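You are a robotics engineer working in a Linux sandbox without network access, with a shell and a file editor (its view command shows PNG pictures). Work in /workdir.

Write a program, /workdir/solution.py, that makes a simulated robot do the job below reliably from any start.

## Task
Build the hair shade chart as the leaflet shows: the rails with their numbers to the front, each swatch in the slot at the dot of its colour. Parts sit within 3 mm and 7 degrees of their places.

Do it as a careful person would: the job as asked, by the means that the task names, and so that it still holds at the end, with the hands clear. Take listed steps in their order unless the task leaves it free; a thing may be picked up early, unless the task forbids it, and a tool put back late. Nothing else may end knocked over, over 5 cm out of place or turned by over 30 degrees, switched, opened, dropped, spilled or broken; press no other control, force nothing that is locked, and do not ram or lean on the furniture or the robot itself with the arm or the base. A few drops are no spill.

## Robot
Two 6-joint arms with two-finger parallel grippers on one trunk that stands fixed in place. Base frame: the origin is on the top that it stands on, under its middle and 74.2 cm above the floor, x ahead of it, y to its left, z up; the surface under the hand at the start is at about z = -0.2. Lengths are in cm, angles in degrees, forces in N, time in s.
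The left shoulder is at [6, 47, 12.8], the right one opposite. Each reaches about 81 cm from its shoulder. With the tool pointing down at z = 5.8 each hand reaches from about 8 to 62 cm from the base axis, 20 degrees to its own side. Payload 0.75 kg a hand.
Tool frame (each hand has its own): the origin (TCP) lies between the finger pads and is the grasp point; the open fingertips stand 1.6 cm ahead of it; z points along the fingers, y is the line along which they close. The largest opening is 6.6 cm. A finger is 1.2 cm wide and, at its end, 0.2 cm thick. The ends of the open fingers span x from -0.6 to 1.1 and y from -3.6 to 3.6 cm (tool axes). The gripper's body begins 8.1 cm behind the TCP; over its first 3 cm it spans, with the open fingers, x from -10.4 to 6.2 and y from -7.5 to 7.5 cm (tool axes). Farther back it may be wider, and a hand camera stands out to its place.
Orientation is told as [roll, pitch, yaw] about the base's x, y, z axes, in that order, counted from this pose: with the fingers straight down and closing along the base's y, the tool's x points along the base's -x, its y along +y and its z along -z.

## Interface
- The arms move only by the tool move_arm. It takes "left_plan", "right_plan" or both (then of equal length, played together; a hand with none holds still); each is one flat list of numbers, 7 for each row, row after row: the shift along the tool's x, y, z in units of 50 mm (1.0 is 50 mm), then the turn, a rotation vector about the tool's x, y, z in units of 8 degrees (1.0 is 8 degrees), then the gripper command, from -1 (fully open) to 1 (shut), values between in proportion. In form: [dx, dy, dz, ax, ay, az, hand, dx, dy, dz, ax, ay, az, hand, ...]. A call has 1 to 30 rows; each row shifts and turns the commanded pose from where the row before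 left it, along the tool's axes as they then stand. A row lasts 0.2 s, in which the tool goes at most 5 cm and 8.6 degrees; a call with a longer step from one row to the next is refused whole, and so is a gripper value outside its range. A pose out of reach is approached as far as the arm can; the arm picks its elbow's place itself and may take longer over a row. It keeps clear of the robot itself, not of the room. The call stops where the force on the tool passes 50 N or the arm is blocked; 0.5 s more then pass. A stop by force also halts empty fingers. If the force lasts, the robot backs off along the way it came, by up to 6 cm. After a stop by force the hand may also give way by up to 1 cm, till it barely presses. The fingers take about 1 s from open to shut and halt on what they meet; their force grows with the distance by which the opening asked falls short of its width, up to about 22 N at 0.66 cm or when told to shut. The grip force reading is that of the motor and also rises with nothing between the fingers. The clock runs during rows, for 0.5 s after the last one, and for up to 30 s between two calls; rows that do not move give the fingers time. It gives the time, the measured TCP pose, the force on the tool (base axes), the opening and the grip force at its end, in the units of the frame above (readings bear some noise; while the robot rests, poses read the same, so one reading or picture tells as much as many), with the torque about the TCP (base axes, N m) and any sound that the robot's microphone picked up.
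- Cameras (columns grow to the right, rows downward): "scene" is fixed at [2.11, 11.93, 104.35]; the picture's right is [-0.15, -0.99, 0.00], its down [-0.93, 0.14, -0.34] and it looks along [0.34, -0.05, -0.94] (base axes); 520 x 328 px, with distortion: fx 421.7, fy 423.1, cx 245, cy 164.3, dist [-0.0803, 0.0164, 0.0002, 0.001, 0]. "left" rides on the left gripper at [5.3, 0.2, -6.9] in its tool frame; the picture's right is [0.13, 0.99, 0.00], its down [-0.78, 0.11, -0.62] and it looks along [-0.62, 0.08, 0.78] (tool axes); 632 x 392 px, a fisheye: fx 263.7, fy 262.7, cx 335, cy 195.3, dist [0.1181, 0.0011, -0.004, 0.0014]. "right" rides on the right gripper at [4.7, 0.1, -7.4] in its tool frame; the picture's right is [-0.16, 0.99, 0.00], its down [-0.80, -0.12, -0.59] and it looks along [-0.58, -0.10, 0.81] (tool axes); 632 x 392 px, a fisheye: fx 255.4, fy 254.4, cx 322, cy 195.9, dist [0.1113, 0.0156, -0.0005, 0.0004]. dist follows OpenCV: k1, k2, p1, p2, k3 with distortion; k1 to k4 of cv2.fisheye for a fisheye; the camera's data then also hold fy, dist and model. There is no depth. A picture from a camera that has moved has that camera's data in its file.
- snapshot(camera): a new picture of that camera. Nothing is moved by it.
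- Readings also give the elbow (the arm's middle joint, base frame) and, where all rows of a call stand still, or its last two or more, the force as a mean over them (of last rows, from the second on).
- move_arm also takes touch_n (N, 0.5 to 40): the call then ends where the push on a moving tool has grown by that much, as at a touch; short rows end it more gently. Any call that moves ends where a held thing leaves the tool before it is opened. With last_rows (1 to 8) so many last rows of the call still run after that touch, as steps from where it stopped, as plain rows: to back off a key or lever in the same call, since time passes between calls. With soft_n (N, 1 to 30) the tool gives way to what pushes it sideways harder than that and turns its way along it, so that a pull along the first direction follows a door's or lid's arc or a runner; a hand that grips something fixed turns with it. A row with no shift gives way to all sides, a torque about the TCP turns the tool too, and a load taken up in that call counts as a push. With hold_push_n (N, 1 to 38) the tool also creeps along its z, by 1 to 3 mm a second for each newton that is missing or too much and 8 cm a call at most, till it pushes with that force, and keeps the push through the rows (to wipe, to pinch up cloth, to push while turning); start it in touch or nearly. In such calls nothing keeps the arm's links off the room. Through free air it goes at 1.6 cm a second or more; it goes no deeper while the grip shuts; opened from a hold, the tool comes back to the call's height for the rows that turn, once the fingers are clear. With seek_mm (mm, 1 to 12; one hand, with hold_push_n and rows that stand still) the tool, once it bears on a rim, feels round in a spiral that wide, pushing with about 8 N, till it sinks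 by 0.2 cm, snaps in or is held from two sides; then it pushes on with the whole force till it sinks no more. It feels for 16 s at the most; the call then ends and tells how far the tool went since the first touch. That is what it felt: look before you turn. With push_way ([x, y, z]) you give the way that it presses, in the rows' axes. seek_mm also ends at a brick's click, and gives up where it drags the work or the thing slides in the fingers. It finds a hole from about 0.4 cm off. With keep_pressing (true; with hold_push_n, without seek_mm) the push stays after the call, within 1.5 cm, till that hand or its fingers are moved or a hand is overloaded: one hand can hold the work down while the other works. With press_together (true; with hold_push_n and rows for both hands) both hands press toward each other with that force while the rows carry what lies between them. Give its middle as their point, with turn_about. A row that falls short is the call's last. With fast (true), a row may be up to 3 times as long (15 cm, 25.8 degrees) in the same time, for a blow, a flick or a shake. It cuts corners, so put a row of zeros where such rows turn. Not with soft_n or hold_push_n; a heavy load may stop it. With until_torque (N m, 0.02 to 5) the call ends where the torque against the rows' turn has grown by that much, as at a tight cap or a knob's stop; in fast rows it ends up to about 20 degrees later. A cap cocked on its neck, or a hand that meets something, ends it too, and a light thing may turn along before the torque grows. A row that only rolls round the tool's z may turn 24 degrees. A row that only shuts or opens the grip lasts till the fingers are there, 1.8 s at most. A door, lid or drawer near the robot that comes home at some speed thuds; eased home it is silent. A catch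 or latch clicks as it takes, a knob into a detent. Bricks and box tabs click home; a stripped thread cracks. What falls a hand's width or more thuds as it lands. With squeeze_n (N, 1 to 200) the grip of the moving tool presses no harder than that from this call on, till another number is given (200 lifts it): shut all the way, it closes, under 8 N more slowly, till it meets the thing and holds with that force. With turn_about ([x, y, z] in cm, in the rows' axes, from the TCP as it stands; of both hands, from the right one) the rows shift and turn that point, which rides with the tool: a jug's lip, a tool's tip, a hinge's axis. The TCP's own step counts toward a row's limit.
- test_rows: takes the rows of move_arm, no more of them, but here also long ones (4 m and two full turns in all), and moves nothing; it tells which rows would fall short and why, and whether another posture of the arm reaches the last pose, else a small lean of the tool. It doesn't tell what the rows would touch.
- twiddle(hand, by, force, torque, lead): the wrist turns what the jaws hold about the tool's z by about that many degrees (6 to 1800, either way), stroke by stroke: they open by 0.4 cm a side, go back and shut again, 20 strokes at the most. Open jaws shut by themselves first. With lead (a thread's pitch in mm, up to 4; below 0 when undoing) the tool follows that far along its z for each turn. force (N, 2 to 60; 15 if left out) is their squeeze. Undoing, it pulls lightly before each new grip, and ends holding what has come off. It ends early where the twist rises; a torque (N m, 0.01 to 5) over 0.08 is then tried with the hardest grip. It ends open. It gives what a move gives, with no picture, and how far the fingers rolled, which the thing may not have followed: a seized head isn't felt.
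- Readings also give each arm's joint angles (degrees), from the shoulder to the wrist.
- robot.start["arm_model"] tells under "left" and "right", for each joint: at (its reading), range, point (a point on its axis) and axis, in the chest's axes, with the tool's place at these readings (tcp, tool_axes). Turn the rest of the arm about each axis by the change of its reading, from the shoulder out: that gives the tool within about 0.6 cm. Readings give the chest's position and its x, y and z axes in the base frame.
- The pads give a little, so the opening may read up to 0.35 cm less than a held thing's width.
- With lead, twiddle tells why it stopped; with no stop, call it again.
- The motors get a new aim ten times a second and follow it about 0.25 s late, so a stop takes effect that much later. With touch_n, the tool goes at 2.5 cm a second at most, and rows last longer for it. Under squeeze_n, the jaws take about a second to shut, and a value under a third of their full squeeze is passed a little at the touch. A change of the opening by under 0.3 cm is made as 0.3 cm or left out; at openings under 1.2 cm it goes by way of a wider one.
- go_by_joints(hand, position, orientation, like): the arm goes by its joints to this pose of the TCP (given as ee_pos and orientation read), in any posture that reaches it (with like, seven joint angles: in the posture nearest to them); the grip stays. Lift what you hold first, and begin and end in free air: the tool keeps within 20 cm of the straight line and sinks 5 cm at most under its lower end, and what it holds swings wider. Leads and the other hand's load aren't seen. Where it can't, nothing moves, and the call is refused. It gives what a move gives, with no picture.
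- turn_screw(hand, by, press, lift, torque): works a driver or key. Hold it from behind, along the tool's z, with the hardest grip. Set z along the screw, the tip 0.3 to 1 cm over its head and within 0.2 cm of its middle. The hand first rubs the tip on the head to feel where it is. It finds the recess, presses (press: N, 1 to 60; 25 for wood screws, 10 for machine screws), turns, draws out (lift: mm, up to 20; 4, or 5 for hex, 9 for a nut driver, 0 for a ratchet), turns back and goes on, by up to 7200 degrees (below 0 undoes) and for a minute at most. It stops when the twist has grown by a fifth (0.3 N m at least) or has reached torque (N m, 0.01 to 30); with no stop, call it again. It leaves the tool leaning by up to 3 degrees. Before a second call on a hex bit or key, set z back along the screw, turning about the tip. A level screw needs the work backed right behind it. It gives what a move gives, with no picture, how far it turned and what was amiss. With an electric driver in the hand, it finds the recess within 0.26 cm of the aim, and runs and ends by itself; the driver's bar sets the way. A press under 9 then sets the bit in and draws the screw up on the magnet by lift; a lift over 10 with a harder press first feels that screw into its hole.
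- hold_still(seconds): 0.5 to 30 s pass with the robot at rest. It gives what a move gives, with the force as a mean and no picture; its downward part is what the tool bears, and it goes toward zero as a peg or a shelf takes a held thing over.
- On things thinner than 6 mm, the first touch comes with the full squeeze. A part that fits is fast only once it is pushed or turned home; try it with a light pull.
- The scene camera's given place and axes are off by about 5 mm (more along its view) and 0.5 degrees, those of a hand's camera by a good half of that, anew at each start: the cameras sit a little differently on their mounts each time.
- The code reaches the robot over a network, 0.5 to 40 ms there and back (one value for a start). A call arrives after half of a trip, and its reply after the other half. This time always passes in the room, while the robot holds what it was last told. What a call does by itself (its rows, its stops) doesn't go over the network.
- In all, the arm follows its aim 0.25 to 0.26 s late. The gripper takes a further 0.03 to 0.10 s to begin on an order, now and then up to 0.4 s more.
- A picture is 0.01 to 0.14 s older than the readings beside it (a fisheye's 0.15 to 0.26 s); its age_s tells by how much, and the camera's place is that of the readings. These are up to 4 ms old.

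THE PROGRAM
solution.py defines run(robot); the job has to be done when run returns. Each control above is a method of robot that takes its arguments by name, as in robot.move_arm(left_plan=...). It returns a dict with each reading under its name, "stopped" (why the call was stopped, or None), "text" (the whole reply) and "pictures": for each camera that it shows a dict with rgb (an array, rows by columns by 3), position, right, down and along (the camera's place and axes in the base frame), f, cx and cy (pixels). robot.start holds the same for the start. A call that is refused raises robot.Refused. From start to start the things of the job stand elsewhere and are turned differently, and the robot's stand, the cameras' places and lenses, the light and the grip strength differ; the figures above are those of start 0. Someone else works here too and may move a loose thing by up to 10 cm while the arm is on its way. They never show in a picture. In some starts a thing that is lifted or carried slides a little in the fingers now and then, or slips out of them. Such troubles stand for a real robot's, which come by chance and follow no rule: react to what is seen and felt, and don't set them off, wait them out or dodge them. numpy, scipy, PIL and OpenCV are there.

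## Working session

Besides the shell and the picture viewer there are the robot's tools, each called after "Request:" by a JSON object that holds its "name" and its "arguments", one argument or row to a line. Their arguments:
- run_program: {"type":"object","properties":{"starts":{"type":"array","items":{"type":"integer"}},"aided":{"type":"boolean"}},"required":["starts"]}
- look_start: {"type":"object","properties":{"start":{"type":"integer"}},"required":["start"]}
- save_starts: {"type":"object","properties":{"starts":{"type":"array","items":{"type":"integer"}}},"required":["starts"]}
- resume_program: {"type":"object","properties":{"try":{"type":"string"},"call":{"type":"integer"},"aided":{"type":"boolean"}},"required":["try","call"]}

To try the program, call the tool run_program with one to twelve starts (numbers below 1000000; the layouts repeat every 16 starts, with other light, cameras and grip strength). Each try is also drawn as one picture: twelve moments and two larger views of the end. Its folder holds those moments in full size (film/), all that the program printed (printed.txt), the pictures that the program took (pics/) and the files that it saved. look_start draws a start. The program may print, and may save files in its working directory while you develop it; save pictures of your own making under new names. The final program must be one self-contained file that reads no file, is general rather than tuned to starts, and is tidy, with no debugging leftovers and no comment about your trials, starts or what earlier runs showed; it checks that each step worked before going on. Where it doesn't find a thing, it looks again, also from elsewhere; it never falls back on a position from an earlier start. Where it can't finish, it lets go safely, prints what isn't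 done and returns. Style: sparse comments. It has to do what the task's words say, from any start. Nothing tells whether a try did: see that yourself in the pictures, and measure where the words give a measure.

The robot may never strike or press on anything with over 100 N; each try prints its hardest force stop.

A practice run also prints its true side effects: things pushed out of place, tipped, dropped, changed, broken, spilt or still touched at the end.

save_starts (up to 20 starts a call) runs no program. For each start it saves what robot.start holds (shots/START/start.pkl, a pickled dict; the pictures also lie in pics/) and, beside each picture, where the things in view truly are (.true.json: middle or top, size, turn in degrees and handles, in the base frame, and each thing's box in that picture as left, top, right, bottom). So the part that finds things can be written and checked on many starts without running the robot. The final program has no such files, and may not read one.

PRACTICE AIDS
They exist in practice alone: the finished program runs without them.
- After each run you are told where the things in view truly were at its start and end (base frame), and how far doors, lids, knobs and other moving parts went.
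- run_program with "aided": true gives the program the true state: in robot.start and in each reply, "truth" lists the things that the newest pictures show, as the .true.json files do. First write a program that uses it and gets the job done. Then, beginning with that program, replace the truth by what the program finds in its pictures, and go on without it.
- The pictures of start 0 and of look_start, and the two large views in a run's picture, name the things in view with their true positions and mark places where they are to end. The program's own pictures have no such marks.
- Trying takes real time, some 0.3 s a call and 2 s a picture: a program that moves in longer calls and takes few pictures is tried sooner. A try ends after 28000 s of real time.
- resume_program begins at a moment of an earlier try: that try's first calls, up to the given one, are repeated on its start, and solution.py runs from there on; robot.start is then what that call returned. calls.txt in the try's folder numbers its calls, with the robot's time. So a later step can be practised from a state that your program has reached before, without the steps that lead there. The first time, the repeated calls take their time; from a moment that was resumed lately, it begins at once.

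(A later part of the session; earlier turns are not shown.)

View /workdir/tmp/v.png

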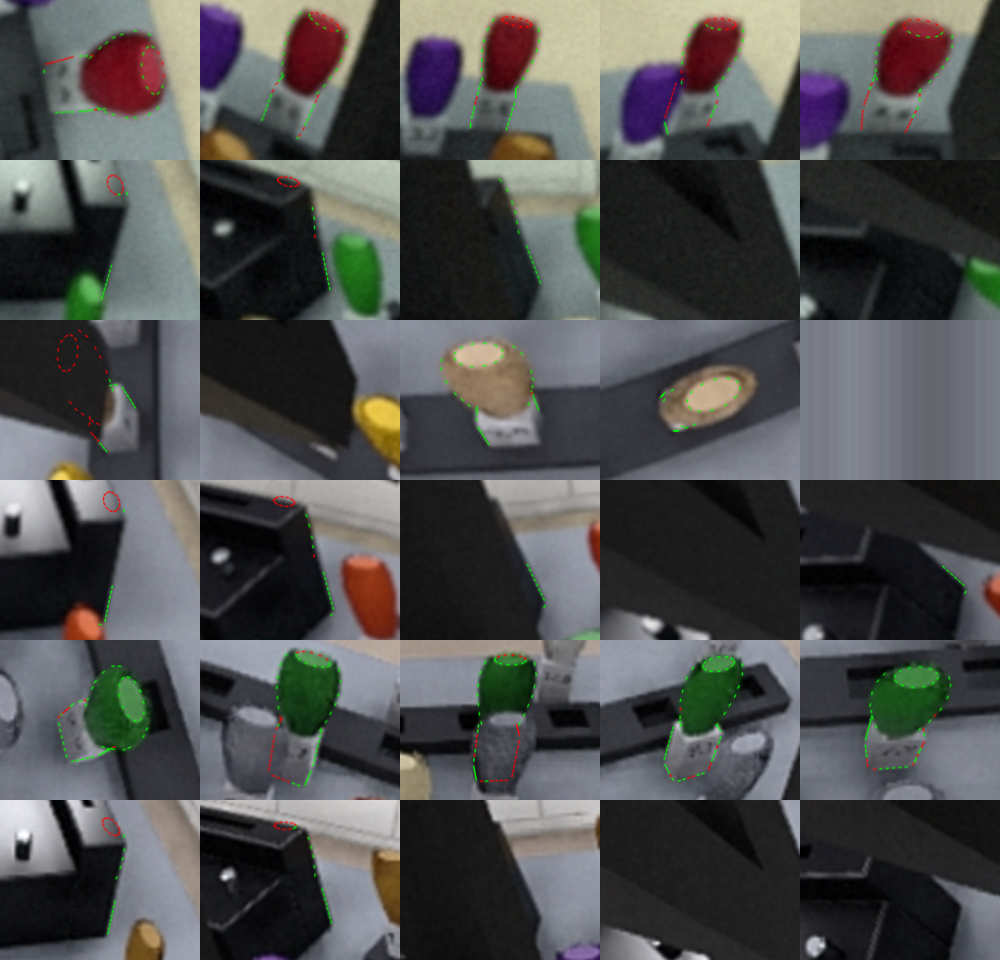

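```bash
cd /workdir && wc -l src/*.py && cat src/10_geometry.py src/20_shapes.py src/30_vision.py
```

```text
   94 src/10_geometry.py
  173 src/20_shapes.py
  181 src/30_vision.py
  206 src/40_world.py
  185 src/50_arm.py
  214 src/60_find.py
  167 src/70_plan.py
   79 src/75_look.py
  238 src/80_job.py
 1537 total
"""Builds the hair shade chart: the header sign, the three rails, then the swatches from the back row to the front.

The arms' readings are too coarse for the fits, so the hand cameras match edge models of all the parts, and one
Kalman filter keeps the parts' poses together with the errors of the arms. Lengths are in cm.
"""
import time
from contextlib import suppress
from itertools import combinations, product

import cv2
import numpy as np
from scipy.ndimage import gaussian_filter1d
from scipy.optimize import linear_sum_assignment
from scipy.spatial import ConvexHull
from scipy.spatial.transform import Rotation

DEG = np.pi / 180
EX, EY, EZ = np.eye(3)
RANDOM = np.random.default_rng(0)


class Setback(Exception):
    """A step did not work."""


# ---------------------------------------------------------------- poses

def pose(R=None, p=(0, 0, 0)):
    T = np.eye(4)
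    T[:3, 3] = p
    if R is not None:
        T[:3, :3] = R
    return T


def shift(p):
    return pose(None, p)


def turn(axis, degrees):
    return pose(cv2.Rodrigues(axis * degrees * DEG)[0])


def about_y(a):
    return np.array([[np.cos(a), 0, np.sin(a)], [0, 1, 0], [-np.sin(a), 0, np.cos(a)]])


def about_z(a):
    return np.array([[np.cos(a), -np.sin(a), 0], [np.sin(a), np.cos(a), 0], [0, 0, 1]])


def inv(T):
    return pose(T[:3, :3].T, -T[:3, :3].T @ T[:3, 3])


def apply(T, P):
    return np.asarray(P, float) @ T[:3, :3].T + T[:3, 3]


def scaled(T, factor):
    return pose(T[:3, :3], T[:3, 3] * factor)


def from_twist(x):
    return pose(cv2.Rodrigues(x[3:])[0], x[:3])


def to_twist(T):
    return np.r_[T[:3, 3], Rotation.from_matrix(T[:3, :3]).as_rotvec()]


def adjoint(T):
    R, A = T[:3, :3], np.zeros((6, 6))
    A[:3, :3] = A[3:, 3:] = R
    A[:3, 3:] = np.cross(T[:3, 3], R.T).T
    return A


def unit(v):
    return v / (np.linalg.norm(v, axis=-1, keepdims=True) + 1e-12)


def yaw_of(T):
    return np.arctan2(-T[0, 1], T[1, 1]) / DEG


def tilt_of(T):
    return np.arccos(np.clip(T[2, 2], -1, 1)) / DEG


def spread(xy, z, tilt, yaw):
    return np.array([xy, xy, z, tilt * DEG, tilt * DEG, yaw * DEG])


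# ---------------------------------------------------------------- the kit at its nominal size, and the hand
# Chart frame: origin on the mat under the stand's middle dot, x to the back, y to the left.

STEP_PITCH, STEP_TOPS = 5.02, (1.32, 3.34, 5.35)
GROOVE, GROOVE_DEPTH = np.array([8.6, 0, 6.86]), 1.66
PEG_Y, PEG_HEIGHT = 11.53, 1.23
RAIL_HALF, RAIL_HEIGHT = 1.887, 1.7
SLOTS = np.array([[0.41, 4.408 * j, RAIL_HEIGHT] for j in (2, 1, 0, -1, -2)])
SLOT_HALF, SLOT_DEPTH, DOT_X = 0.634, 1.22, -1.09
SIGN_HALF, SIGN_HEIGHT = 0.24, 10.72
FOOT_HALF, FOOT_HEIGHT = np.array([0.59, 0.875]), 2.98
TUFT = np.array([[3.0, 0.8], [4.0, 1.06], [5.1, 1.25], [6.1, 1.28], [7.0, 1.03]])
TIP = np.array([0.37, 0, 1.57])
DOWN = np.diag([-1.0, 1, -1, 1])


class Shape:
    """Edge samples and convex solids of a thing. An edge's side is 1 if the face is the brighter, -1 if the darker."""

    def __init__(self):
        self.rows, self.solids, self.frames = np.zeros((0, 18)), [], []

    def edge(self, P, tangent, inward, face, side, slack, beyond=(0, 0, 0)):
        columns = [P, tangent, inward, face, beyond, (side, slack, len(self.rows))]
        self.rows = np.vstack([self.rows, np.hstack([np.broadcast_to(c, (len(P), 3)) for c in columns])])

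    def line(self, a, b, inward, face, side, slack, beyond=(0, 0, 0)):
        a, b = np.array(a, float), np.array(b, float)
        n = int(np.ceil(3 + np.linalg.norm(b - a) / 0.7))
        self.edge(np.linspace(a, b, n + 2)[1:-1], (b - a) / n, inward, face, side, slack, beyond)

    def oval(self, centre, rx, ry, side, slack, n=12):
        a = (np.arange(n) + 0.5) * 2 * np.pi / n
        out = np.c_[rx * np.cos(a), ry * np.sin(a), 0 * a]
        tangent = np.c_[-rx * np.sin(a), ry * np.cos(a), 0 * a] * 2 * np.pi / n
        self.edge(centre + out, tangent, -unit(out), EZ, side, slack)

    def opening(self, centre, hx, hy, slack):
        for out, along in ((hx * EX, hy * EY), (-hx * EX, hy * EY), (hy * EY, hx * EX), (-hy * EY, hx * EX)):
            self.line(centre + out - along, centre + out + along, -unit(out), EZ, -1, slack)

    def solid(self, corners, pitch=0.5):
        """Keeps a convex solid as its planes and as points along its edges."""
        corners = np.array(corners, float)
        planes = ConvexHull(corners).equations
        planes = planes[np.unique(planes.round(4), axis=0, return_index=True)[1]]
        on = np.abs(corners @ planes[:, :3].T + planes[:, 3]) < 1e-6
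        self.solids.append(planes)
        self.frames.append(np.vstack([corners] + [
            np.linspace(corners[i], corners[j], int(np.linalg.norm(corners[i] - corners[j]) / pitch) + 2)[1:-1]
            for i, j in combinations(range(len(corners)), 2) if (on[i] & on[j]).sum() > 1]))

    def block(self, lo, hi):
        self.solid(list(product(*zip(lo, hi))))

    def outline(self, lo, hi, slack, top=0, walls=0, creases=False):
        """The outline of a box; with creases, the whole rim of its top counts too."""
        mid, half = np.add(lo, hi) / 2, np.subtract(hi, lo) / 2
        faces = [s * e for e in (EX, EY, EZ) for s in (1, -1)]
        for face, other in product(faces, faces):
            side = top if face[2] > 0 else walls
            if face @ other == 0 and side is not None:
                at, along = mid + half * (face + other), half * np.cross(face, other)
                self.line(at - along, at + along, -other, face, side, slack,
                          (0, 0, 0) if creases and face[2] > 0 else other)

    def box(self, lo, hi, *style):
        self.block(lo, hi)
        self.outline(lo, hi, *style)


def stand_shape():
    s, half = Shape(), 12.895
    xs, zs = (-7.455, -2.477, 2.534, 7.545, 9.66), (*STEP_TOPS, GROOVE[2])
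    for i, z in enumerate(zs):
        s.block((xs[i], -half, 0), (xs[i + 1], half, z))
        for y in (half, -half):
            out = np.sign(y) * EY
            s.line((xs[i], y, z), (xs[i + 1], y, z), -out, EZ, -1, 0.04, out)
            s.line((xs[i], y, z), (xs[i], y, zs[i - 1] if i else 0), -out, -EX, -1, 0.04, out)
            s.line((xs[i], y, 0), (xs[i + 1], y, 0), EZ, out, -1, 0.06, -EZ)
    for i, z in enumerate(STEP_TOPS):
        x = (i - 1) * STEP_PITCH
        s.oval(np.array([x, 0, z]), 0.79, 0.79, 1, 0.01, 16)
        for y in (PEG_Y, -PEG_Y):
            s.oval(np.array([x, y, z + PEG_HEIGHT]), 0.345, 0.345, 1, 0.03, 8)
            s.block((x - 0.3, y - 0.3, z), (x + 0.3, y + 0.3, z + PEG_HEIGHT + 0.25))
    s.line((xs[0], -half, 0), (xs[0], half, 0), EZ, -EX, -1, 0.06, -EZ)
    s.line((xs[0], -half, zs[0]), (xs[0], half, zs[0]), EX, EZ, -1, 0.04, -EX)
    s.line((xs[4], -half, zs[3]), (xs[4], half, zs[3]), -EX, EZ, -1, 0.04, EX)
    s.opening(GROOVE, 0.32, 10.1, 0.02)
    return s


def bench_shape():
    """The racks, the sign's holder, the room that the leaflet takes and the mat."""
    s = Shape()
    for x in (-8.2, 0.31, 8.83):
        s.box((x - 1.395, -40.47, 0), (x + 1.395, -16.89, 0.96), 0.05, -1, -1)
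    s.box((10.85, 18.08, 0), (13.82, 40.06, 2.23), 0.06, -1, -1)
    s.solid([(x + 0.33 * z, y, z) for x, y, z in product((17, 19), (-30, 20), (0, 36))], 4)
    s.outline((-14.1, -42.9, -0.3), (15.66, 42.9, 0), 0.15, 0, None, True)
    return s


def rail_shape():
    s = Shape()
    s.box((-RAIL_HALF, -12.65, 0), (RAIL_HALF, 12.65, RAIL_HEIGHT), 0.02, 1, None, True)
    for slot in SLOTS:
        s.opening(slot, SLOT_HALF, 0.936, 0.01)
        s.oval(np.r_[DOT_X, slot[1], RAIL_HEIGHT + 0.06], 0.566, 0.566, 0, 0.01)
    for y in (PEG_Y, -PEG_Y):
        s.oval(np.array([0, y, RAIL_HEIGHT]), 0.41, 0.41, -1, 0.01)
    return s


def sign_shape():
    s = Shape()
    s.box((-SIGN_HALF, -10, 0), (SIGN_HALF, 10, SIGN_HEIGHT), 0.02, 1, 0, True)
    s.line((-SIGN_HALF, -10, 7.47), (-SIGN_HALF, 10, 7.47), EZ, -EX, -1, 0.02)
    return s


def tuft_surface(a, z):
    """Points and normals on the tuft, by angle and height."""
    r, slope = np.interp(z, *TUFT.T), np.interp(z + 0.2, *TUFT.T) / 0.4 - np.interp(z - 0.2, *TUFT.T) / 0.4
    return (np.stack(np.broadcast_arrays(0.53 * r * np.cos(a), r * np.sin(a), z), -1),
            unit(np.stack(np.broadcast_arrays(np.cos(a) / 0.53, np.sin(a), -slope), -1)))


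def swatch_shape():
    s, heights, facet = Shape(), np.linspace(3.4, 6.8, 7), np.pi / 12
    s.box((*-FOOT_HALF, 0), (*FOOT_HALF, FOOT_HEIGHT), 0.015)
    s.oval(7.03 * EZ, 0.348, 0.678, 1, 0.03)
    for a, way in product(np.arange(24) * facet, (0.5, -0.5)):
        P, out = tuft_surface(a, heights)
        s.edge(P, 4 * (tuft_surface(a, heights + 0.1)[0] - P), -out, tuft_surface(a + way * facet, heights)[1], 0, 0.06,
               tuft_surface(a - way * facet, heights)[1])
    s.solid(np.vstack([tuft_surface(np.arange(8) * np.pi / 4, z)[0] for z in (3.2, 5.5, 6.95)]), 1.3)
    return s


def finger_shape(gap, scale):
    """Both fingers in the tool frame, with the outline of their ends."""
    s = Shape()
    for sign in (1, -1):
        def at(points):
            return (np.array(points) + [0, gap / 2, 0]) * [1, sign, 1] * scale
        near, far, far_root, outer, outer_root = at([(0.88, -0.02, 1.57), (-0.13, -0.02, 1.57), (-1.38, 0.33, -1.92),
                                                     (0.88, 0.1, 1.57), (1.37, 1.36, -1.08)])
        s.line(near, far, sign * EY, EX - EZ, -1, 0.01)
        s.line(far, far_root, sign * EY, EX - EZ, -1, 0.01)
        s.line(outer, outer_root, -EX, EX - EZ, -1, 0.03)
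        sections = [list(product(*spans)) for spans in (
            ((-0.15, 0.9), (-0.02, 0.2), [1.6]), ((-2.0, 2.3), (0.42, 2.5), [-3.5]),
            ((-2.4, 3.2), (0.55, 2.7), [-5.2]), ((-2.0, 2.6), (0.6, 2.7), [-8.1]))]
        for lower, upper in zip(sections, sections[1:]):
            s.solid(at(lower + upper))
    return s


def body_shape(camera, scale):
    """The rest of the hand: slide, camera, bracket and wrist."""
    s = Shape()
    for lo, hi in (((-2.0, -7.5, -11.2), (2.6, 7.5, -7.3)), (camera + (-2.5, -1.2, -2.5), camera + (1.4, 1.2, 0.2)),
                   ((-10.6, -2.4, -14.5), (-2.0, 2.4, -10.2)), ((-4, -4, -24), (4, 4, -11.2))):
        s.block(np.multiply(lo, scale), np.multiply(hi, scale))
    return s


BENCH, STAND, RAIL, SIGN, SWATCH = bench_shape(), stand_shape(), rail_shape(), sign_shape(), swatch_shape()


# ---------------------------------------------------------------- pictures

BINS, EDGE_BIAS = 16, 0.2


class View:
    """One picture of a hand camera."""

    def __init__(self, picture):
        self.rgb = np.asarray(picture['rgb'], np.float32)
        self.focal = np.array([picture['f'], picture.get('fy', picture['f'])])
        self.centre = np.array([picture['cx'], picture['cy']])
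        self.dist = np.asarray(picture['dist'], float)
        axes = np.array([picture['right'], picture['down'], picture['along']]).T
        self.read = pose(Rotation.from_matrix(axes).as_matrix(), picture['position'])
        self.size = np.array(self.rgb.shape[1::-1])
        self.free = cv2.circle(np.zeros(self.rgb.shape[:2], np.uint8), tuple(map(int, self.centre)),
                               int(0.49 * self.size[0]) - 4, 1, -1)
        self.free[:4] = self.free[-4:] = self.free[:, :4] = self.free[:, -4:] = 0
        self.camera = self.beside_fingers = self._chamfer = None
        self.screens = []

    def project(self, P):
        r = np.hypot(P[..., 0], P[..., 1]) + 1e-9
        t = np.arctan2(r, P[..., 2])
        t2, k = t * t, self.dist
        bent = t * (1 + t2 * (k[0] + t2 * (k[1] + t2 * (k[2] + t2 * k[3]))))
        return P[..., :2] * (bent / r)[..., None] * self.focal + self.centre

    def pixel(self, uv):
        at = np.clip(np.rint(uv).astype(int), 0, self.size - 1)
        return at[..., 1], at[..., 0]

    def contains(self, uv):
        return self.free[self.pixel(uv)] > 0

    def pick(self, image, uv):
        flat = uv.reshape(len(uv), -1, 2).astype(np.float32)
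        out = cv2.remap(image, flat[..., 0], flat[..., 1], cv2.INTER_LINEAR, borderMode=cv2.BORDER_REPLICATE)
        return out.reshape(*uv.shape[:-1], 3)

    def chamfer(self, uv, normal, side):
        """Distance in pixels to the nearest edge of the picture that runs the same way."""
        if self._chamfer is None:
            smooth = cv2.GaussianBlur(np.sqrt(self.rgb + 8) * 22, (0, 0), 0.9)
            gx, gy = cv2.Sobel(smooth, cv2.CV_32F, 1, 0), cv2.Sobel(smooth, cv2.CV_32F, 0, 1)
            best = (gx * gx + gy * gy).argmax(2)[..., None]
            gx, gy = (np.take_along_axis(g, best, 2)[..., 0] for g in (gx, gy))
            edges = cv2.Canny(gx.astype(np.int16), gy.astype(np.int16), 22, 40, L2gradient=True) > 0
            angle = np.arctan2(gy, gx)
            maps = np.array([cv2.distanceTransform(
                (~(edges & (np.cos(angle - k * 2 * np.pi / BINS) > 0.92))).astype(np.uint8), cv2.DIST_L2, 3)
                for k in range(BINS)])
            maps = np.rint(np.minimum(maps, 85) * 3).astype(np.uint8)
            self._chamfer = np.concatenate([maps, np.minimum(maps, np.roll(maps, BINS // 2, 0))])
        angle = np.arctan2(normal[..., 1], normal[..., 0]) + np.pi * (side < 0)
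        k = np.rint(angle * BINS / (2 * np.pi)).astype(int) % BINS + BINS * (side == 0)
        return self._chamfer[(k, *self.pixel(uv))] / 3

    def edge_offsets(self, uv, normal, side, reach):
        """How far along each normal the edge lies (pixels), and how distinct it is (0 to 1)."""
        steps = np.arange(-np.ceil(reach) - 3, np.ceil(reach) + 3.1, 0.5)
        along = normal[:, ::-1] * [1, -1]
        grid = (uv[:, None, None] + steps[:, None, None] * normal[:, None, None]
                + np.array([-1.3, 0, 1.3])[:, None] * along[:, None, None])
        slope = 2 * gaussian_filter1d(self.pick(self.rgb, grid).mean(2), 1.4, axis=1, order=1)
        strength = np.sqrt((slope ** 2).mean(2))
        strength *= side[:, None] * slope.mean(2) > -0.3 * strength
        a, b, c = strength[:, :-2], strength[:, 1:-1], strength[:, 2:]
        steps = steps[1:-1]
        merit = np.sqrt(b) * np.exp(-0.7 * (steps / reach) ** 2) * ((b >= a) & (b > c) & (np.abs(steps) <= reach))
        k = merit.argmax(1)
        a, b, c, merit = (v[np.arange(len(k)), k] for v in (a, b, c, merit))
        offset = steps[k] + 0.25 * np.clip((a - c) / np.minimum(a - 2 * b + c, -1e-6), -1, 1)
        return offset, np.clip((b - 2) / 6, 0, 1) * (merit > 0)


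def hidden(points, eye, planes):
    """Which points a convex solid hides from the eye."""
    start = points @ planes[:, :3].T + planes[:, 3] + 0.02
    end = planes[:, :3] @ eye + planes[:, 3] + 0.02
    with np.errstate(divide='ignore', invalid='ignore'):
        t = start / (start - end)
    enter = np.where(start > 0, np.where(end > 0, 2, t), 0).max(1)
    leave = np.where((start <= 0) & (end > 0), t, 1).min(1)
    return enter < leave


def unhidden(points, eye, screens):
    ok = np.ones(len(points), bool)
    for shape, T in screens:
        local, lens = apply(inv(T), points), apply(inv(T), eye)
        for planes in shape.solids:
            ok &= ~hidden(local, lens, planes)
    return ok


def facing(rows, eyes):
    """Which edge samples show from each eye: marks on a face that is turned to it, and outlines."""
    P, face, beyond = rows[:, 0:3], rows[:, 9:12], rows[:, 12:15]
    least = 0.1 * np.linalg.norm(eyes, axis=-1, keepdims=True) * ~beyond.any(1)
    return (eyes @ face.T - (P * face).sum(1) > least) & (eyes @ beyond.T <= (P * beyond).sum(1))


class Edges:
    """The edge samples of a thing that a picture should show."""

    def __init__(self, view, rows):
        self.view, self.P, self.tangent, self.inward = view, rows[:, 0:3], rows[:, 3:6], rows[:, 6:9]
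        self.side, self.slack, self.group = rows[:, 15], rows[:, 16], rows[:, 17].astype(int)

    def project(self, placed):
        view = self.view
        T = inv(view.camera) @ placed
        P = apply(T, self.P)
        self.uv = view.project(P)
        D = np.stack([(view.project(P + 1e-4 * e) - self.uv) * 1e4 for e in np.eye(3)], 2)
        tangent = np.einsum('nij,nj->ni', D, self.tangent @ T[:3, :3].T)
        self.normal = across(tangent, np.einsum('nij,nj->ni', D, self.inward @ T[:3, :3].T))
        self.share = np.minimum(np.linalg.norm(tangent, axis=1) / 4, 1)
        self.zoom = view.focal[0] / np.linalg.norm(P, axis=1)
        D = D @ view.camera[:3, :3].T
        self.flow = np.concatenate([D, np.cross(apply(placed, self.P)[:, None], D)], 2)
        return self

    def measure(self, reach):
        """Finds the edges nearby and sums up what they tell of a twist of the thing."""
        offset, distinct = self.view.edge_offsets(self.uv, self.normal, self.side, reach)
        offset += EDGE_BIAS * self.side
        self.ok = distinct * np.clip(1 - (offset / (1.2 * reach)) ** 2, 0, 1) ** 2
        weight = self.ok * self.share
        self.found, self.expected = weight.sum(), self.share.sum()
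        weight /= 0.4 ** 2 + np.bincount(self.group, weight)[self.group] * ((self.slack * self.zoom) ** 2 + 0.1 ** 2)
        J = np.einsum('ni,nij->nj', self.normal, self.flow)
        self.information, self.pull = J.T @ (J * weight[:, None]), J.T @ (weight * offset)
        return self


def across(tangent, inward):
    normal = unit(tangent[:, ::-1] * [1, -1])
    return normal * np.sign((normal * inward).sum(1))[:, None]


def visible_edges(view, placed, screens):
    """For each shape and pose, its edges in the picture, or None."""
    eye, kept = view.camera[:3, 3], []
    for shape, T in placed:
        rows = shape.rows[facing(shape.rows, apply(inv(T), eye))]
        kept.append(rows[view.contains(view.project(apply(inv(view.camera) @ T, rows[:, :3])))])
    ok = unhidden(np.vstack([apply(T, rows[:, :3]) for (_, T), rows in zip(placed, kept)]), eye,
                  placed + screens + view.screens)
    return [Edges(view, rows[k]).project(T) if k.sum() > 3 else None
            for (_, T), rows, k in zip(placed, kept, np.split(ok, np.cumsum([len(rows) for rows in kept])))]


def lock_on(edges, covariance):
    """The likely twist that lays these edges best on those of their picture."""
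    if not edges:
        return np.zeros(6)
    uv, normal, side, flow, share = (np.concatenate([getattr(e, name) for e in edges])
                                     for name in ('uv', 'normal', 'side', 'flow', 'share'))
    k = RANDOM.permutation(len(uv))[:300]
    values, vectors = np.linalg.eigh(covariance)
    modes = vectors * np.sqrt(np.maximum(values, 1e-12))
    _, sizes, order = np.linalg.svd((flow[k] @ modes).reshape(-1, 6) / np.sqrt(len(k)), full_matrices=False)
    modes = modes @ order.T
    flow, best, pixels = (flow[k] @ modes).reshape(-1, 6), np.zeros((1, 6)), sizes[0]
    while pixels > (1 if best.any() else 2.2):
        z = np.vstack([best, RANDOM.choice(best, 1200) + RANDOM.normal(size=(1200, 6)) * np.minimum(1, pixels / sizes)])
        d = edges[0].view.chamfer(uv[k] + (z @ flow.T).reshape(len(z), -1, 2), normal[k], side[k])
        merit = (1 / (1 + (d / max(2, 0.4 * pixels)) ** 2)) @ share[k] / share[k].sum() - 0.003 * (z ** 2).sum(1)
        best, pixels = z[np.argsort(-merit)[:12]], 0.6 * pixels
    return modes @ best[0]


def colours_at(view, points, screens):
    uv = view.project(apply(inv(view.camera), points))
    ok = view.contains(uv) & unhidden(points, view.camera[:3, 3], screens + view.screens)
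    return view.rgb[view.pixel(uv[ok])]
```

```bash
cd /workdir && cat src/40_world.py src/50_arm.py
```

```text
# ---------------------------------------------------------------- what is known of the things

RESTING, UNSETTLED = spread(0.12, 0.01, 0.1, 3), spread(0.12, 0.3, 1.5, 1.5)


class Filter:
    """Mean and covariance of everything that is estimated."""

    def __init__(self):
        self.x, self.P = np.zeros(0), np.zeros((0, 0))

    def add(self, sigma):
        n, m = len(self.x), len(sigma)
        self.x, self.P = np.pad(self.x, (0, m)), np.pad(self.P, (0, m))
        block = np.arange(n, n + m)
        self.renew(block, sigma)
        return block

    def renew(self, block, sigma, kept=0.0):
        self.x[block] *= kept
        self.P[block] *= kept
        self.P[:, block] *= kept
        self.P[block, block] += (1 - kept ** 2) * np.square(sigma)

    def jacobian(self, function, block):
        """How the pose that a function gives moves, as a twist in the chart frame, with the state."""
        A, back = np.zeros((6, len(self.x))), inv(function())
        for i in block:
            self.x[i] += 1e-6
            D = function() @ back
            self.x[i] -= 1e-6
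            A[:, i] = np.r_[D[:3, 3], D[2, 1], D[0, 2], D[1, 0]] * 1e6
        return A

    def explain(self, A, P, twist):
        """Moves the state so as to account for a twist, and returns the covariance that this leaves of P."""
        gain = P @ A.T @ np.linalg.inv(A @ P @ A.T + 1e-10 * np.eye(6))
        self.x += gain @ twist
        return P - gain @ A @ P

    def observe(self, A, miss, sigma):
        gain = self.P @ A.T @ np.linalg.inv(A @ self.P @ A.T + np.diag(np.square(sigma)))
        self.x += gain @ miss
        self.P -= gain @ A @ self.P

    def solve(self, prior, measured):
        """One Gauss-Newton step on pairs of edges and their Jacobians; returns the covariance after it."""
        H = sum((A.T @ e.information @ A for e, A in measured), 0 * self.P)
        P = np.linalg.solve(np.eye(len(self.x)) + self.P @ H, self.P)
        self.x = prior + P @ (sum(A.T @ e.pull for e, A in measured) + H @ (self.x - prior))
        return (P + P.T) / 2


class Thing:
    """A part. Its pose counts from the hand that holds it, if one does."""

    def __init__(self, state, name, shape, parent=None, seat=None, shades=()):
        self.state, self.name, self.shape, self.block = state, name, shape, state.add(np.zeros(6))
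        self.parent, self.seat, self.shades, self.colours = parent, seat, list(shades), []
        self.rest = self.holder = None
        self.mounted = self.searched = False
        self.match, self.seen, self.last = 0, 0, np.array([0, -28 if shape is SWATCH else 28])

    def local(self):
        return self.rest @ from_twist(self.state.x[self.block])

    def pose(self):
        return self.holder.hand() @ self.local() if self.holder else self.local()

    def home(self):
        return self.parent.pose() @ shift(self.seat)

    def put(self, T, sigma):
        self.rest, self.holder = T, None
        self.state.renew(self.block, sigma)

    def lose(self):
        self.last, self.searched = self.pose()[:2, 3], False
        self.rest, self.holder, self.mounted = None, None, False

    def pass_to(self, holder):
        T, before, F = self.pose(), self.jacobian(), np.eye(len(self.state.x))
        self.rest, self.holder = inv(holder.hand()) @ T if holder else T, holder
        F[self.block] += adjoint(inv(T)) @ (before - self.jacobian())
        self.state.P = F @ self.state.P @ F.T

    def clamp(self, grip):
        """Shut pads hold the grip's frame midway between them and square to them."""
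        T = self.local() @ grip
        A = adjoint(shift(-T[:3, 3])) @ self.state.jacobian(self.local, self.block)
        self.state.observe(A[[1, 5]], [-T[1, 3], T[0, 0] / T[1, 0]], (0.04, 0.3 * DEG))

    def jacobian(self):
        return self.state.jacobian(self.pose, np.r_[self.block, self.holder.block] if self.holder else self.block)


class World:
    """The chart frame. It keeps the kit's nominal size, so the robot is scaled in it."""

    def __init__(self, robot):
        self.robot, self.state, self.origin = robot, Filter(), np.eye(4)
        self.block = self.state.add(np.r_[spread(1.5, 0.6, 0.05, 3), 0.025])
        self.arms = self.left, self.right = [Arm(self, name) for name in ('left', 'right')]
        self.bench, self.stand = Thing(self.state, 'bench', BENCH), Thing(self.state, 'stand', STAND)
        self.bench.put(np.eye(4), np.zeros(6))
        self.stand.put(np.eye(4), spread(0.03, 0, 0, 0.1))
        self.sign = Thing(self.state, 'header sign', SIGN, self.stand, GROOVE - GROOVE_DEPTH * EZ)
        self.rails = [Thing(self.state, name + ' rail', RAIL, self.stand, ((i - 1) * STEP_PITCH, 0, STEP_TOPS[i] + 0.07),
                            [dot for dot, _ in SHADES[name].values()]) for i, name in enumerate(SHADES)]
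        self.rows = [[Thing(self.state, name + ' swatch', SWATCH, rail, None, [tuft]) for name, (_, tuft) in shades.items()]
                     for rail, shades in zip(self.rails, SHADES.values())]
        self.swatches = sum(self.rows, [])
        self.things = [self.bench, self.stand, self.sign] + self.rails + self.swatches

    def scale(self):
        return 1.035 + self.state.x[self.block[6]]

    def base(self):
        return from_twist(self.state.x[self.block[:6]]) @ scaled(self.origin, self.scale())

    def from_base(self, T):
        return self.base() @ scaled(T, self.scale())

    def to_base(self, T):
        return scaled(inv(self.base()) @ T, 1 / self.scale())

    def other(self, arm):
        return self.left if arm is self.right else self.right

    def known(self):
        return [thing for thing in self.things if thing.rest is not None]

    def placed(self, but=()):
        return [(thing.shape, thing.pose()) for thing in self.known() if thing not in but]

    def family(self, parent):
        return [parent] + [kin for t in self.known() if t.mounted and t.parent is parent for kin in self.family(t)]

    def loosen(self, things, sigma, frame):
        """Allows for a common movement of some things, told in a frame of the chart."""
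        A = np.vstack([adjoint(inv(thing.pose()) @ frame) * sigma for thing in things])
        block = np.concatenate([thing.block for thing in things])
        self.state.P[np.ix_(block, block)] += A @ A.T

    def memory(self):
        return self.origin, self.state.x.copy(), self.state.P.copy(), [(t.rest, t.match, t.seen) for t in self.things]

    def recall(self, memory):
        self.origin, self.state.x[:], self.state.P[:], things = memory
        for thing, values in zip(self.things, things):
            thing.rest, thing.match, thing.seen = values

    def look(self, arm, *doubts):
        """Takes a picture. For each doubt, it also tries whether that thing has moved by that spread in that frame."""
        view = arm.snapshot()
        before, chart = self.memory(), self.family(self.stand)
        self.fuse(view, arm)
        for thing, sigma, frame in doubts:
            if thing.seen > 10 and thing.match < 0.82:
                plain, match, edges = self.memory(), thing.match, view.edges
                self.recall(before)
                self.loosen(chart if thing in chart else [thing], sigma, frame)
                loose = self.memory()
                self.fuse(view, arm)
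                if thing.match > max(match + 0.12, 0.5):
                    before = loose
                else:
                    self.recall(plain)
                    view.camera, view.edges = arm.camera(), edges
        return view

    def fuse(self, view, arm):
        """Updates the state from a picture, and notes for each thing how well it matched."""
        state, prior, other = self.state, self.state.x.copy(), self.other(arm)

        def sight(things):
            view.camera = arm.camera()
            view.screens = arm.parts(arm.hand())[:1] + other.parts(other.hand())
            return dict(zip(things, visible_edges(view, [(t.shape, t.pose()) for t in things], self.placed(things))))

        for thing in self.things:
            thing.match = thing.seen = 0
        known, camera = self.known(), state.jacobian(arm.camera, arm.block)
        edges, jacobians, P = sight(known), {thing: thing.jacobian() - camera for thing in known}, state.P
        for group in [[t for t in known if not t.holder], self.family(self.stand)] + [[t] for t in known[2:]]:
            A, left = jacobians[group[0]], P
            for part in (1, 0.3):
                shown = [edges[t].project(t.pose()) for t in group if edges[t]]
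                twist = lock_on(shown, part ** 2 * A @ P @ A.T)
                left = state.explain(A, P, twist)
                if twist.any():
                    edges.update(sight(group))
            P = left
        edges = {thing: e for thing, e in edges.items() if e}
        for reach in (4, 3, 2.5, 2):
            for thing, e in edges.items():
                e.project(thing.pose()).measure(reach)
                thing.match, thing.seen = e.found / e.expected, e.expected
            P = state.solve(prior, [(e, jacobians[thing]) for thing, e in edges.items() if thing.match > 0.35])
            view.camera = arm.camera()
        state.P, view.edges = P, edges
        for thing in self.known():
            thing.rest = thing.local()
            state.x[thing.block] = 0


# ---------------------------------------------------------------- the arms

REACH = 59.4
WOBBLE = np.array([0.025, 0.025, 0.04, 0.04, 0.04, 0.05]) * DEG


class Chain:
    """An arm's kinematics in the base frame. Joints: waist, shoulder, elbow, forearm, wrist, twist."""

    def __init__(self, start, name):
        model = start['arm_model'][name]
        shoulder, elbow, wrist = np.array(model['point'])[[1, 3, 5]]
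        self.shoulder = shoulder @ np.array(start['chest axes']) + start['chest position']
        self.upper, self.fore = np.linalg.norm(elbow - shoulder), np.linalg.norm(wrist - elbow)
        self.wrist = np.array(model['tool_axes']) @ (wrist - model['tcp'])

    def forward(self, q):
        upper = about_z(q[0]) @ about_y(q[1])
        fore = upper @ about_y(q[2])
        R = fore @ about_z(q[3]) @ about_y(q[4]) @ about_z(q[5])
        return pose(R, self.shoulder + self.upper * upper[:, 2] + self.fore * fore[:, 2] - R @ self.wrist)

    def inverse(self, T):
        v, a, b = apply(T, self.wrist) - self.shoulder, self.upper, self.fore
        waist, elbow = np.arctan2(v[1], v[0]), np.arccos(np.clip((v @ v - a * a - b * b) / (2 * a * b), -1, 1))
        shoulder = np.arctan2(np.hypot(v[0], v[1]), v[2]) - np.arctan2(b * np.sin(elbow), a + b * np.cos(elbow))
        R = (about_z(waist) @ about_y(shoulder + elbow)).T @ T[:3, :3]
        return np.array([waist, shoulder, elbow, np.arctan2(R[1, 2], R[0, 2]), np.arccos(np.clip(R[2, 2], -1, 1)),
                         np.arctan2(R[2, 1], -R[2, 0])])

    def stretch(self, T):
        return np.linalg.norm(apply(T, self.wrist) - self.shoulder)

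    def within_reach(self, T):
        out = apply(T, self.wrist) - self.shoulder
        return shift(unit(out) * min(0, REACH + 0.35 - np.linalg.norm(out))) @ T

    def line(self, first, last, speed):
        """Joint angles, row by row, along a straight way that starts and ends gently."""
        start, end = self.forward(first), self.within_reach(self.forward(last))
        last = self.inverse(end)
        n = int(max(np.linalg.norm((end - start)[:3, 3]), np.linalg.norm(last - first) / 2 / DEG) / speed) + 3
        return [self.inverse(self.within_reach(pose(self.forward(first + t * (last - first))[:3, :3],
                                                    (start + t * (end - start))[:3, 3])))
                for t in (1 - np.cos(np.linspace(0, np.pi, n)[1:])) / 2]


def read_pose(position, orientation):
    return pose(Rotation.from_euler('xyz', orientation, degrees=True).as_matrix(), position) @ DOWN


class Arm:
    """Moves a hand to poses of the chart frame, allowing for the errors and the friction of its joints."""

    def __init__(self, world, name):
        self.world, self.robot, self.state, self.name = world, world.robot, world.state, name
        self.side = 1 if name == 'left' else -1
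        self.chain = Chain(self.robot.start, name)
        self.offsets = self.state.add(np.array([1.0, 0.5, 0.6, 2.5, 2.0, 2.2]) * DEG)
        self.wobble = self.state.add(WOBBLE)
        self.bracket = self.state.add(spread(0.25, 0.42, 0.25, 0.25))
        self.block = np.r_[world.block, self.offsets, self.wobble, self.bracket]
        self.grip, self.shapes = -1.0, {}
        self.aim, angles = self.readings(self.robot.start)
        self.q = self.chain.inverse(self.aim)
        self.zero, self.mount = self.q - angles, inv(self.aim) @ View(self.robot.start['pictures'][name]).read
        self.note(self.robot.start)

    def readings(self, reply):
        angles = np.array(reply[self.name + '_joint angles'])[[0, 1, 3, 4, 5, 6]] * DEG
        return (read_pose(reply[self.name + '_ee_pos'], reply[self.name + '_orientation']),
                angles * [-self.side, 1, 1, -self.side, 1, -self.side])

    def note(self, reply):
        """Takes in a reply. Pose and joint angles are both rounded, and together they tell more than each."""
        self.gap, self.force = reply[self.name + '_finger_gap'], np.array(reply[self.name + '_wrist_force'])
        T, angles = self.readings(reply)
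        q = self.chain.inverse(T)
        J = np.array([to_twist(inv(T) @ self.chain.forward(q + 1e-5 * e)) for e in np.eye(6)]) * 1e5
        J[:, :3] *= 0.1 * DEG / 0.01
        self.joints = q + np.linalg.solve(J @ J.T + np.eye(6), angles + self.zero - q)
        self.read(self.joints)

    def read(self, q):
        self.state.renew(self.wobble, WOBBLE, np.exp(-np.abs(q - self.q).max() / (20 * DEG)))
        self.q = q

    def hand(self, q=None):
        x = self.state.x
        return self.world.from_base(self.chain.forward((self.q if q is None else q) + x[self.offsets] + x[self.wobble]))

    def joints_for(self, T):
        return self.chain.inverse(self.world.to_base(T)) - self.state.x[self.offsets] - self.state.x[self.wobble]

    def tips(self):
        return self.hand() @ shift(TIP * self.world.scale())

    def camera(self):
        return self.hand() @ scaled(self.mount @ from_twist(self.state.x[self.bracket]), self.world.scale())

    def parts(self, hand, gap=None):
        """The shapes of the fingers and of the rest of the hand, at a pose."""
        key = round(20 * (self.gap if gap is None else gap)) / 20, round(self.world.scale(), 2)
        if key not in self.shapes:
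            self.shapes[key] = finger_shape(*key), body_shape(self.mount[:3, 3], key[1])
        return [(shape, hand) for shape in self.shapes[key]]

    def snapshot(self):
        time.sleep(0.3)
        view = View(self.robot.snapshot(camera=self.name)['pictures'][self.name])
        self.read(self.chain.inverse(view.read @ inv(self.mount)))
        return view

    def sight_fingers(self, views):
        """Finds the camera's place on the hand from the fingers, which stay dark in the brightest of many pictures."""
        view, state = self.snapshot(), self.state
        view.rgb = np.max([v.rgb for v in views + [view]], 0)
        rows, prior = finger_shape(self.gap, self.world.scale()).rows, state.x.copy()
        view.camera, edges = self.camera(), Edges(view, rows)
        A = -state.jacobian(self.camera, self.bracket)
        state.explain(A, state.P, lock_on([edges.project(self.hand())], A @ state.P @ A.T))
        for reach in (6, 4, 3, 2):
            view.camera = self.camera()
            P = state.solve(prior, [(edges.project(self.hand()).measure(reach), A)])
        if edges.found > 0.5 * edges.expected:
            state.P = P
        else:
            state.x = prior
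        return edges

    def play(self, q):
        """Middle and half width of the band in which each joint's command moves while friction holds the joint."""
        load = 0.55 * np.sin(q[1]) + 0.45 * np.sin(q[1] + q[2])
        return (DEG * np.array([0, 0.3 - 1.85 * load, -0.55, 0, -0.17, 0]),
                DEG * np.array([0.29, 0.09 + 0.77 * load, 0.45, 0.08, 0.1, 0.26]))

    def jump(self, position, orientation):
        self.note(self.robot.go_by_joints(hand=self.name, position=list(position), orientation=list(orientation)))
        self.aim = read_pose(position, orientation)

    def send(self, aims, **options):
        """Commands these poses of the base frame, one a row where the steps allow it."""
        rows = []
        for aim in aims + aims[-1:]:
            step = to_twist(inv(self.aim) @ aim)
            for left in range(int(max(np.linalg.norm(step[:3]) / 4.8, np.linalg.norm(step[3:]) / 8 / DEG)) + 1, 0, -1):
                step = to_twist(inv(self.aim) @ aim) / left
                self.aim = self.aim @ from_twist(step)
                rows += [*np.round(step[:3] / 5, 7), *np.round(step[3:] / DEG / 8, 7), self.grip]
        for i in range(0, len(rows), 210):
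            reply = self.robot.move_arm(**{self.name + '_plan': [float(v) for v in rows[i:i + 210]]}, **options)
            self.note(reply)
            if reply['stopped']:
                self.settle(0)
                raise Setback(reply['stopped'])

    def settle(self, slack):
        """Takes the command, which drifts and is not told, to lie at this place in each joint's band."""
        self.aim = self.chain.forward(self.joints + self.play(self.joints)[0] + slack)

    def path(self, goals, speed, first):
        path = [first]
        for goal in goals:
            path += self.chain.line(path[-1], self.joints_for(goal), speed)
        return path

    def go(self, *goals, speed=2.5, free=True):
        """Moves straight from pose to pose, at so many cm a row. In free air the outcome corrects the next move."""
        chain, path, aims = self.chain, self.path(goals, speed, self.joints), []
        slack = chain.inverse(self.aim) - path[0] - self.play(path[0])[0]
        for before, q in zip(path, path[1:]):
            middle, half = self.play(q)
            slack = np.clip(slack + 15 * (q - before), -half, half)
            aims.append(chain.forward(q + middle + slack))
        self.send(aims, **({'touch_n': 22} if speed < 0.6 else {}))
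        if free:
            self.settle(slack)

    def set_gap(self, gap):
        """Sets the opening that the next rows ask for."""
        self.grip = float(np.clip(1 - gap / self.world.scale() / 3.3, -1, 1))

    def open(self, gap):
        self.set_gap(gap)
        self.send([self.aim])
```

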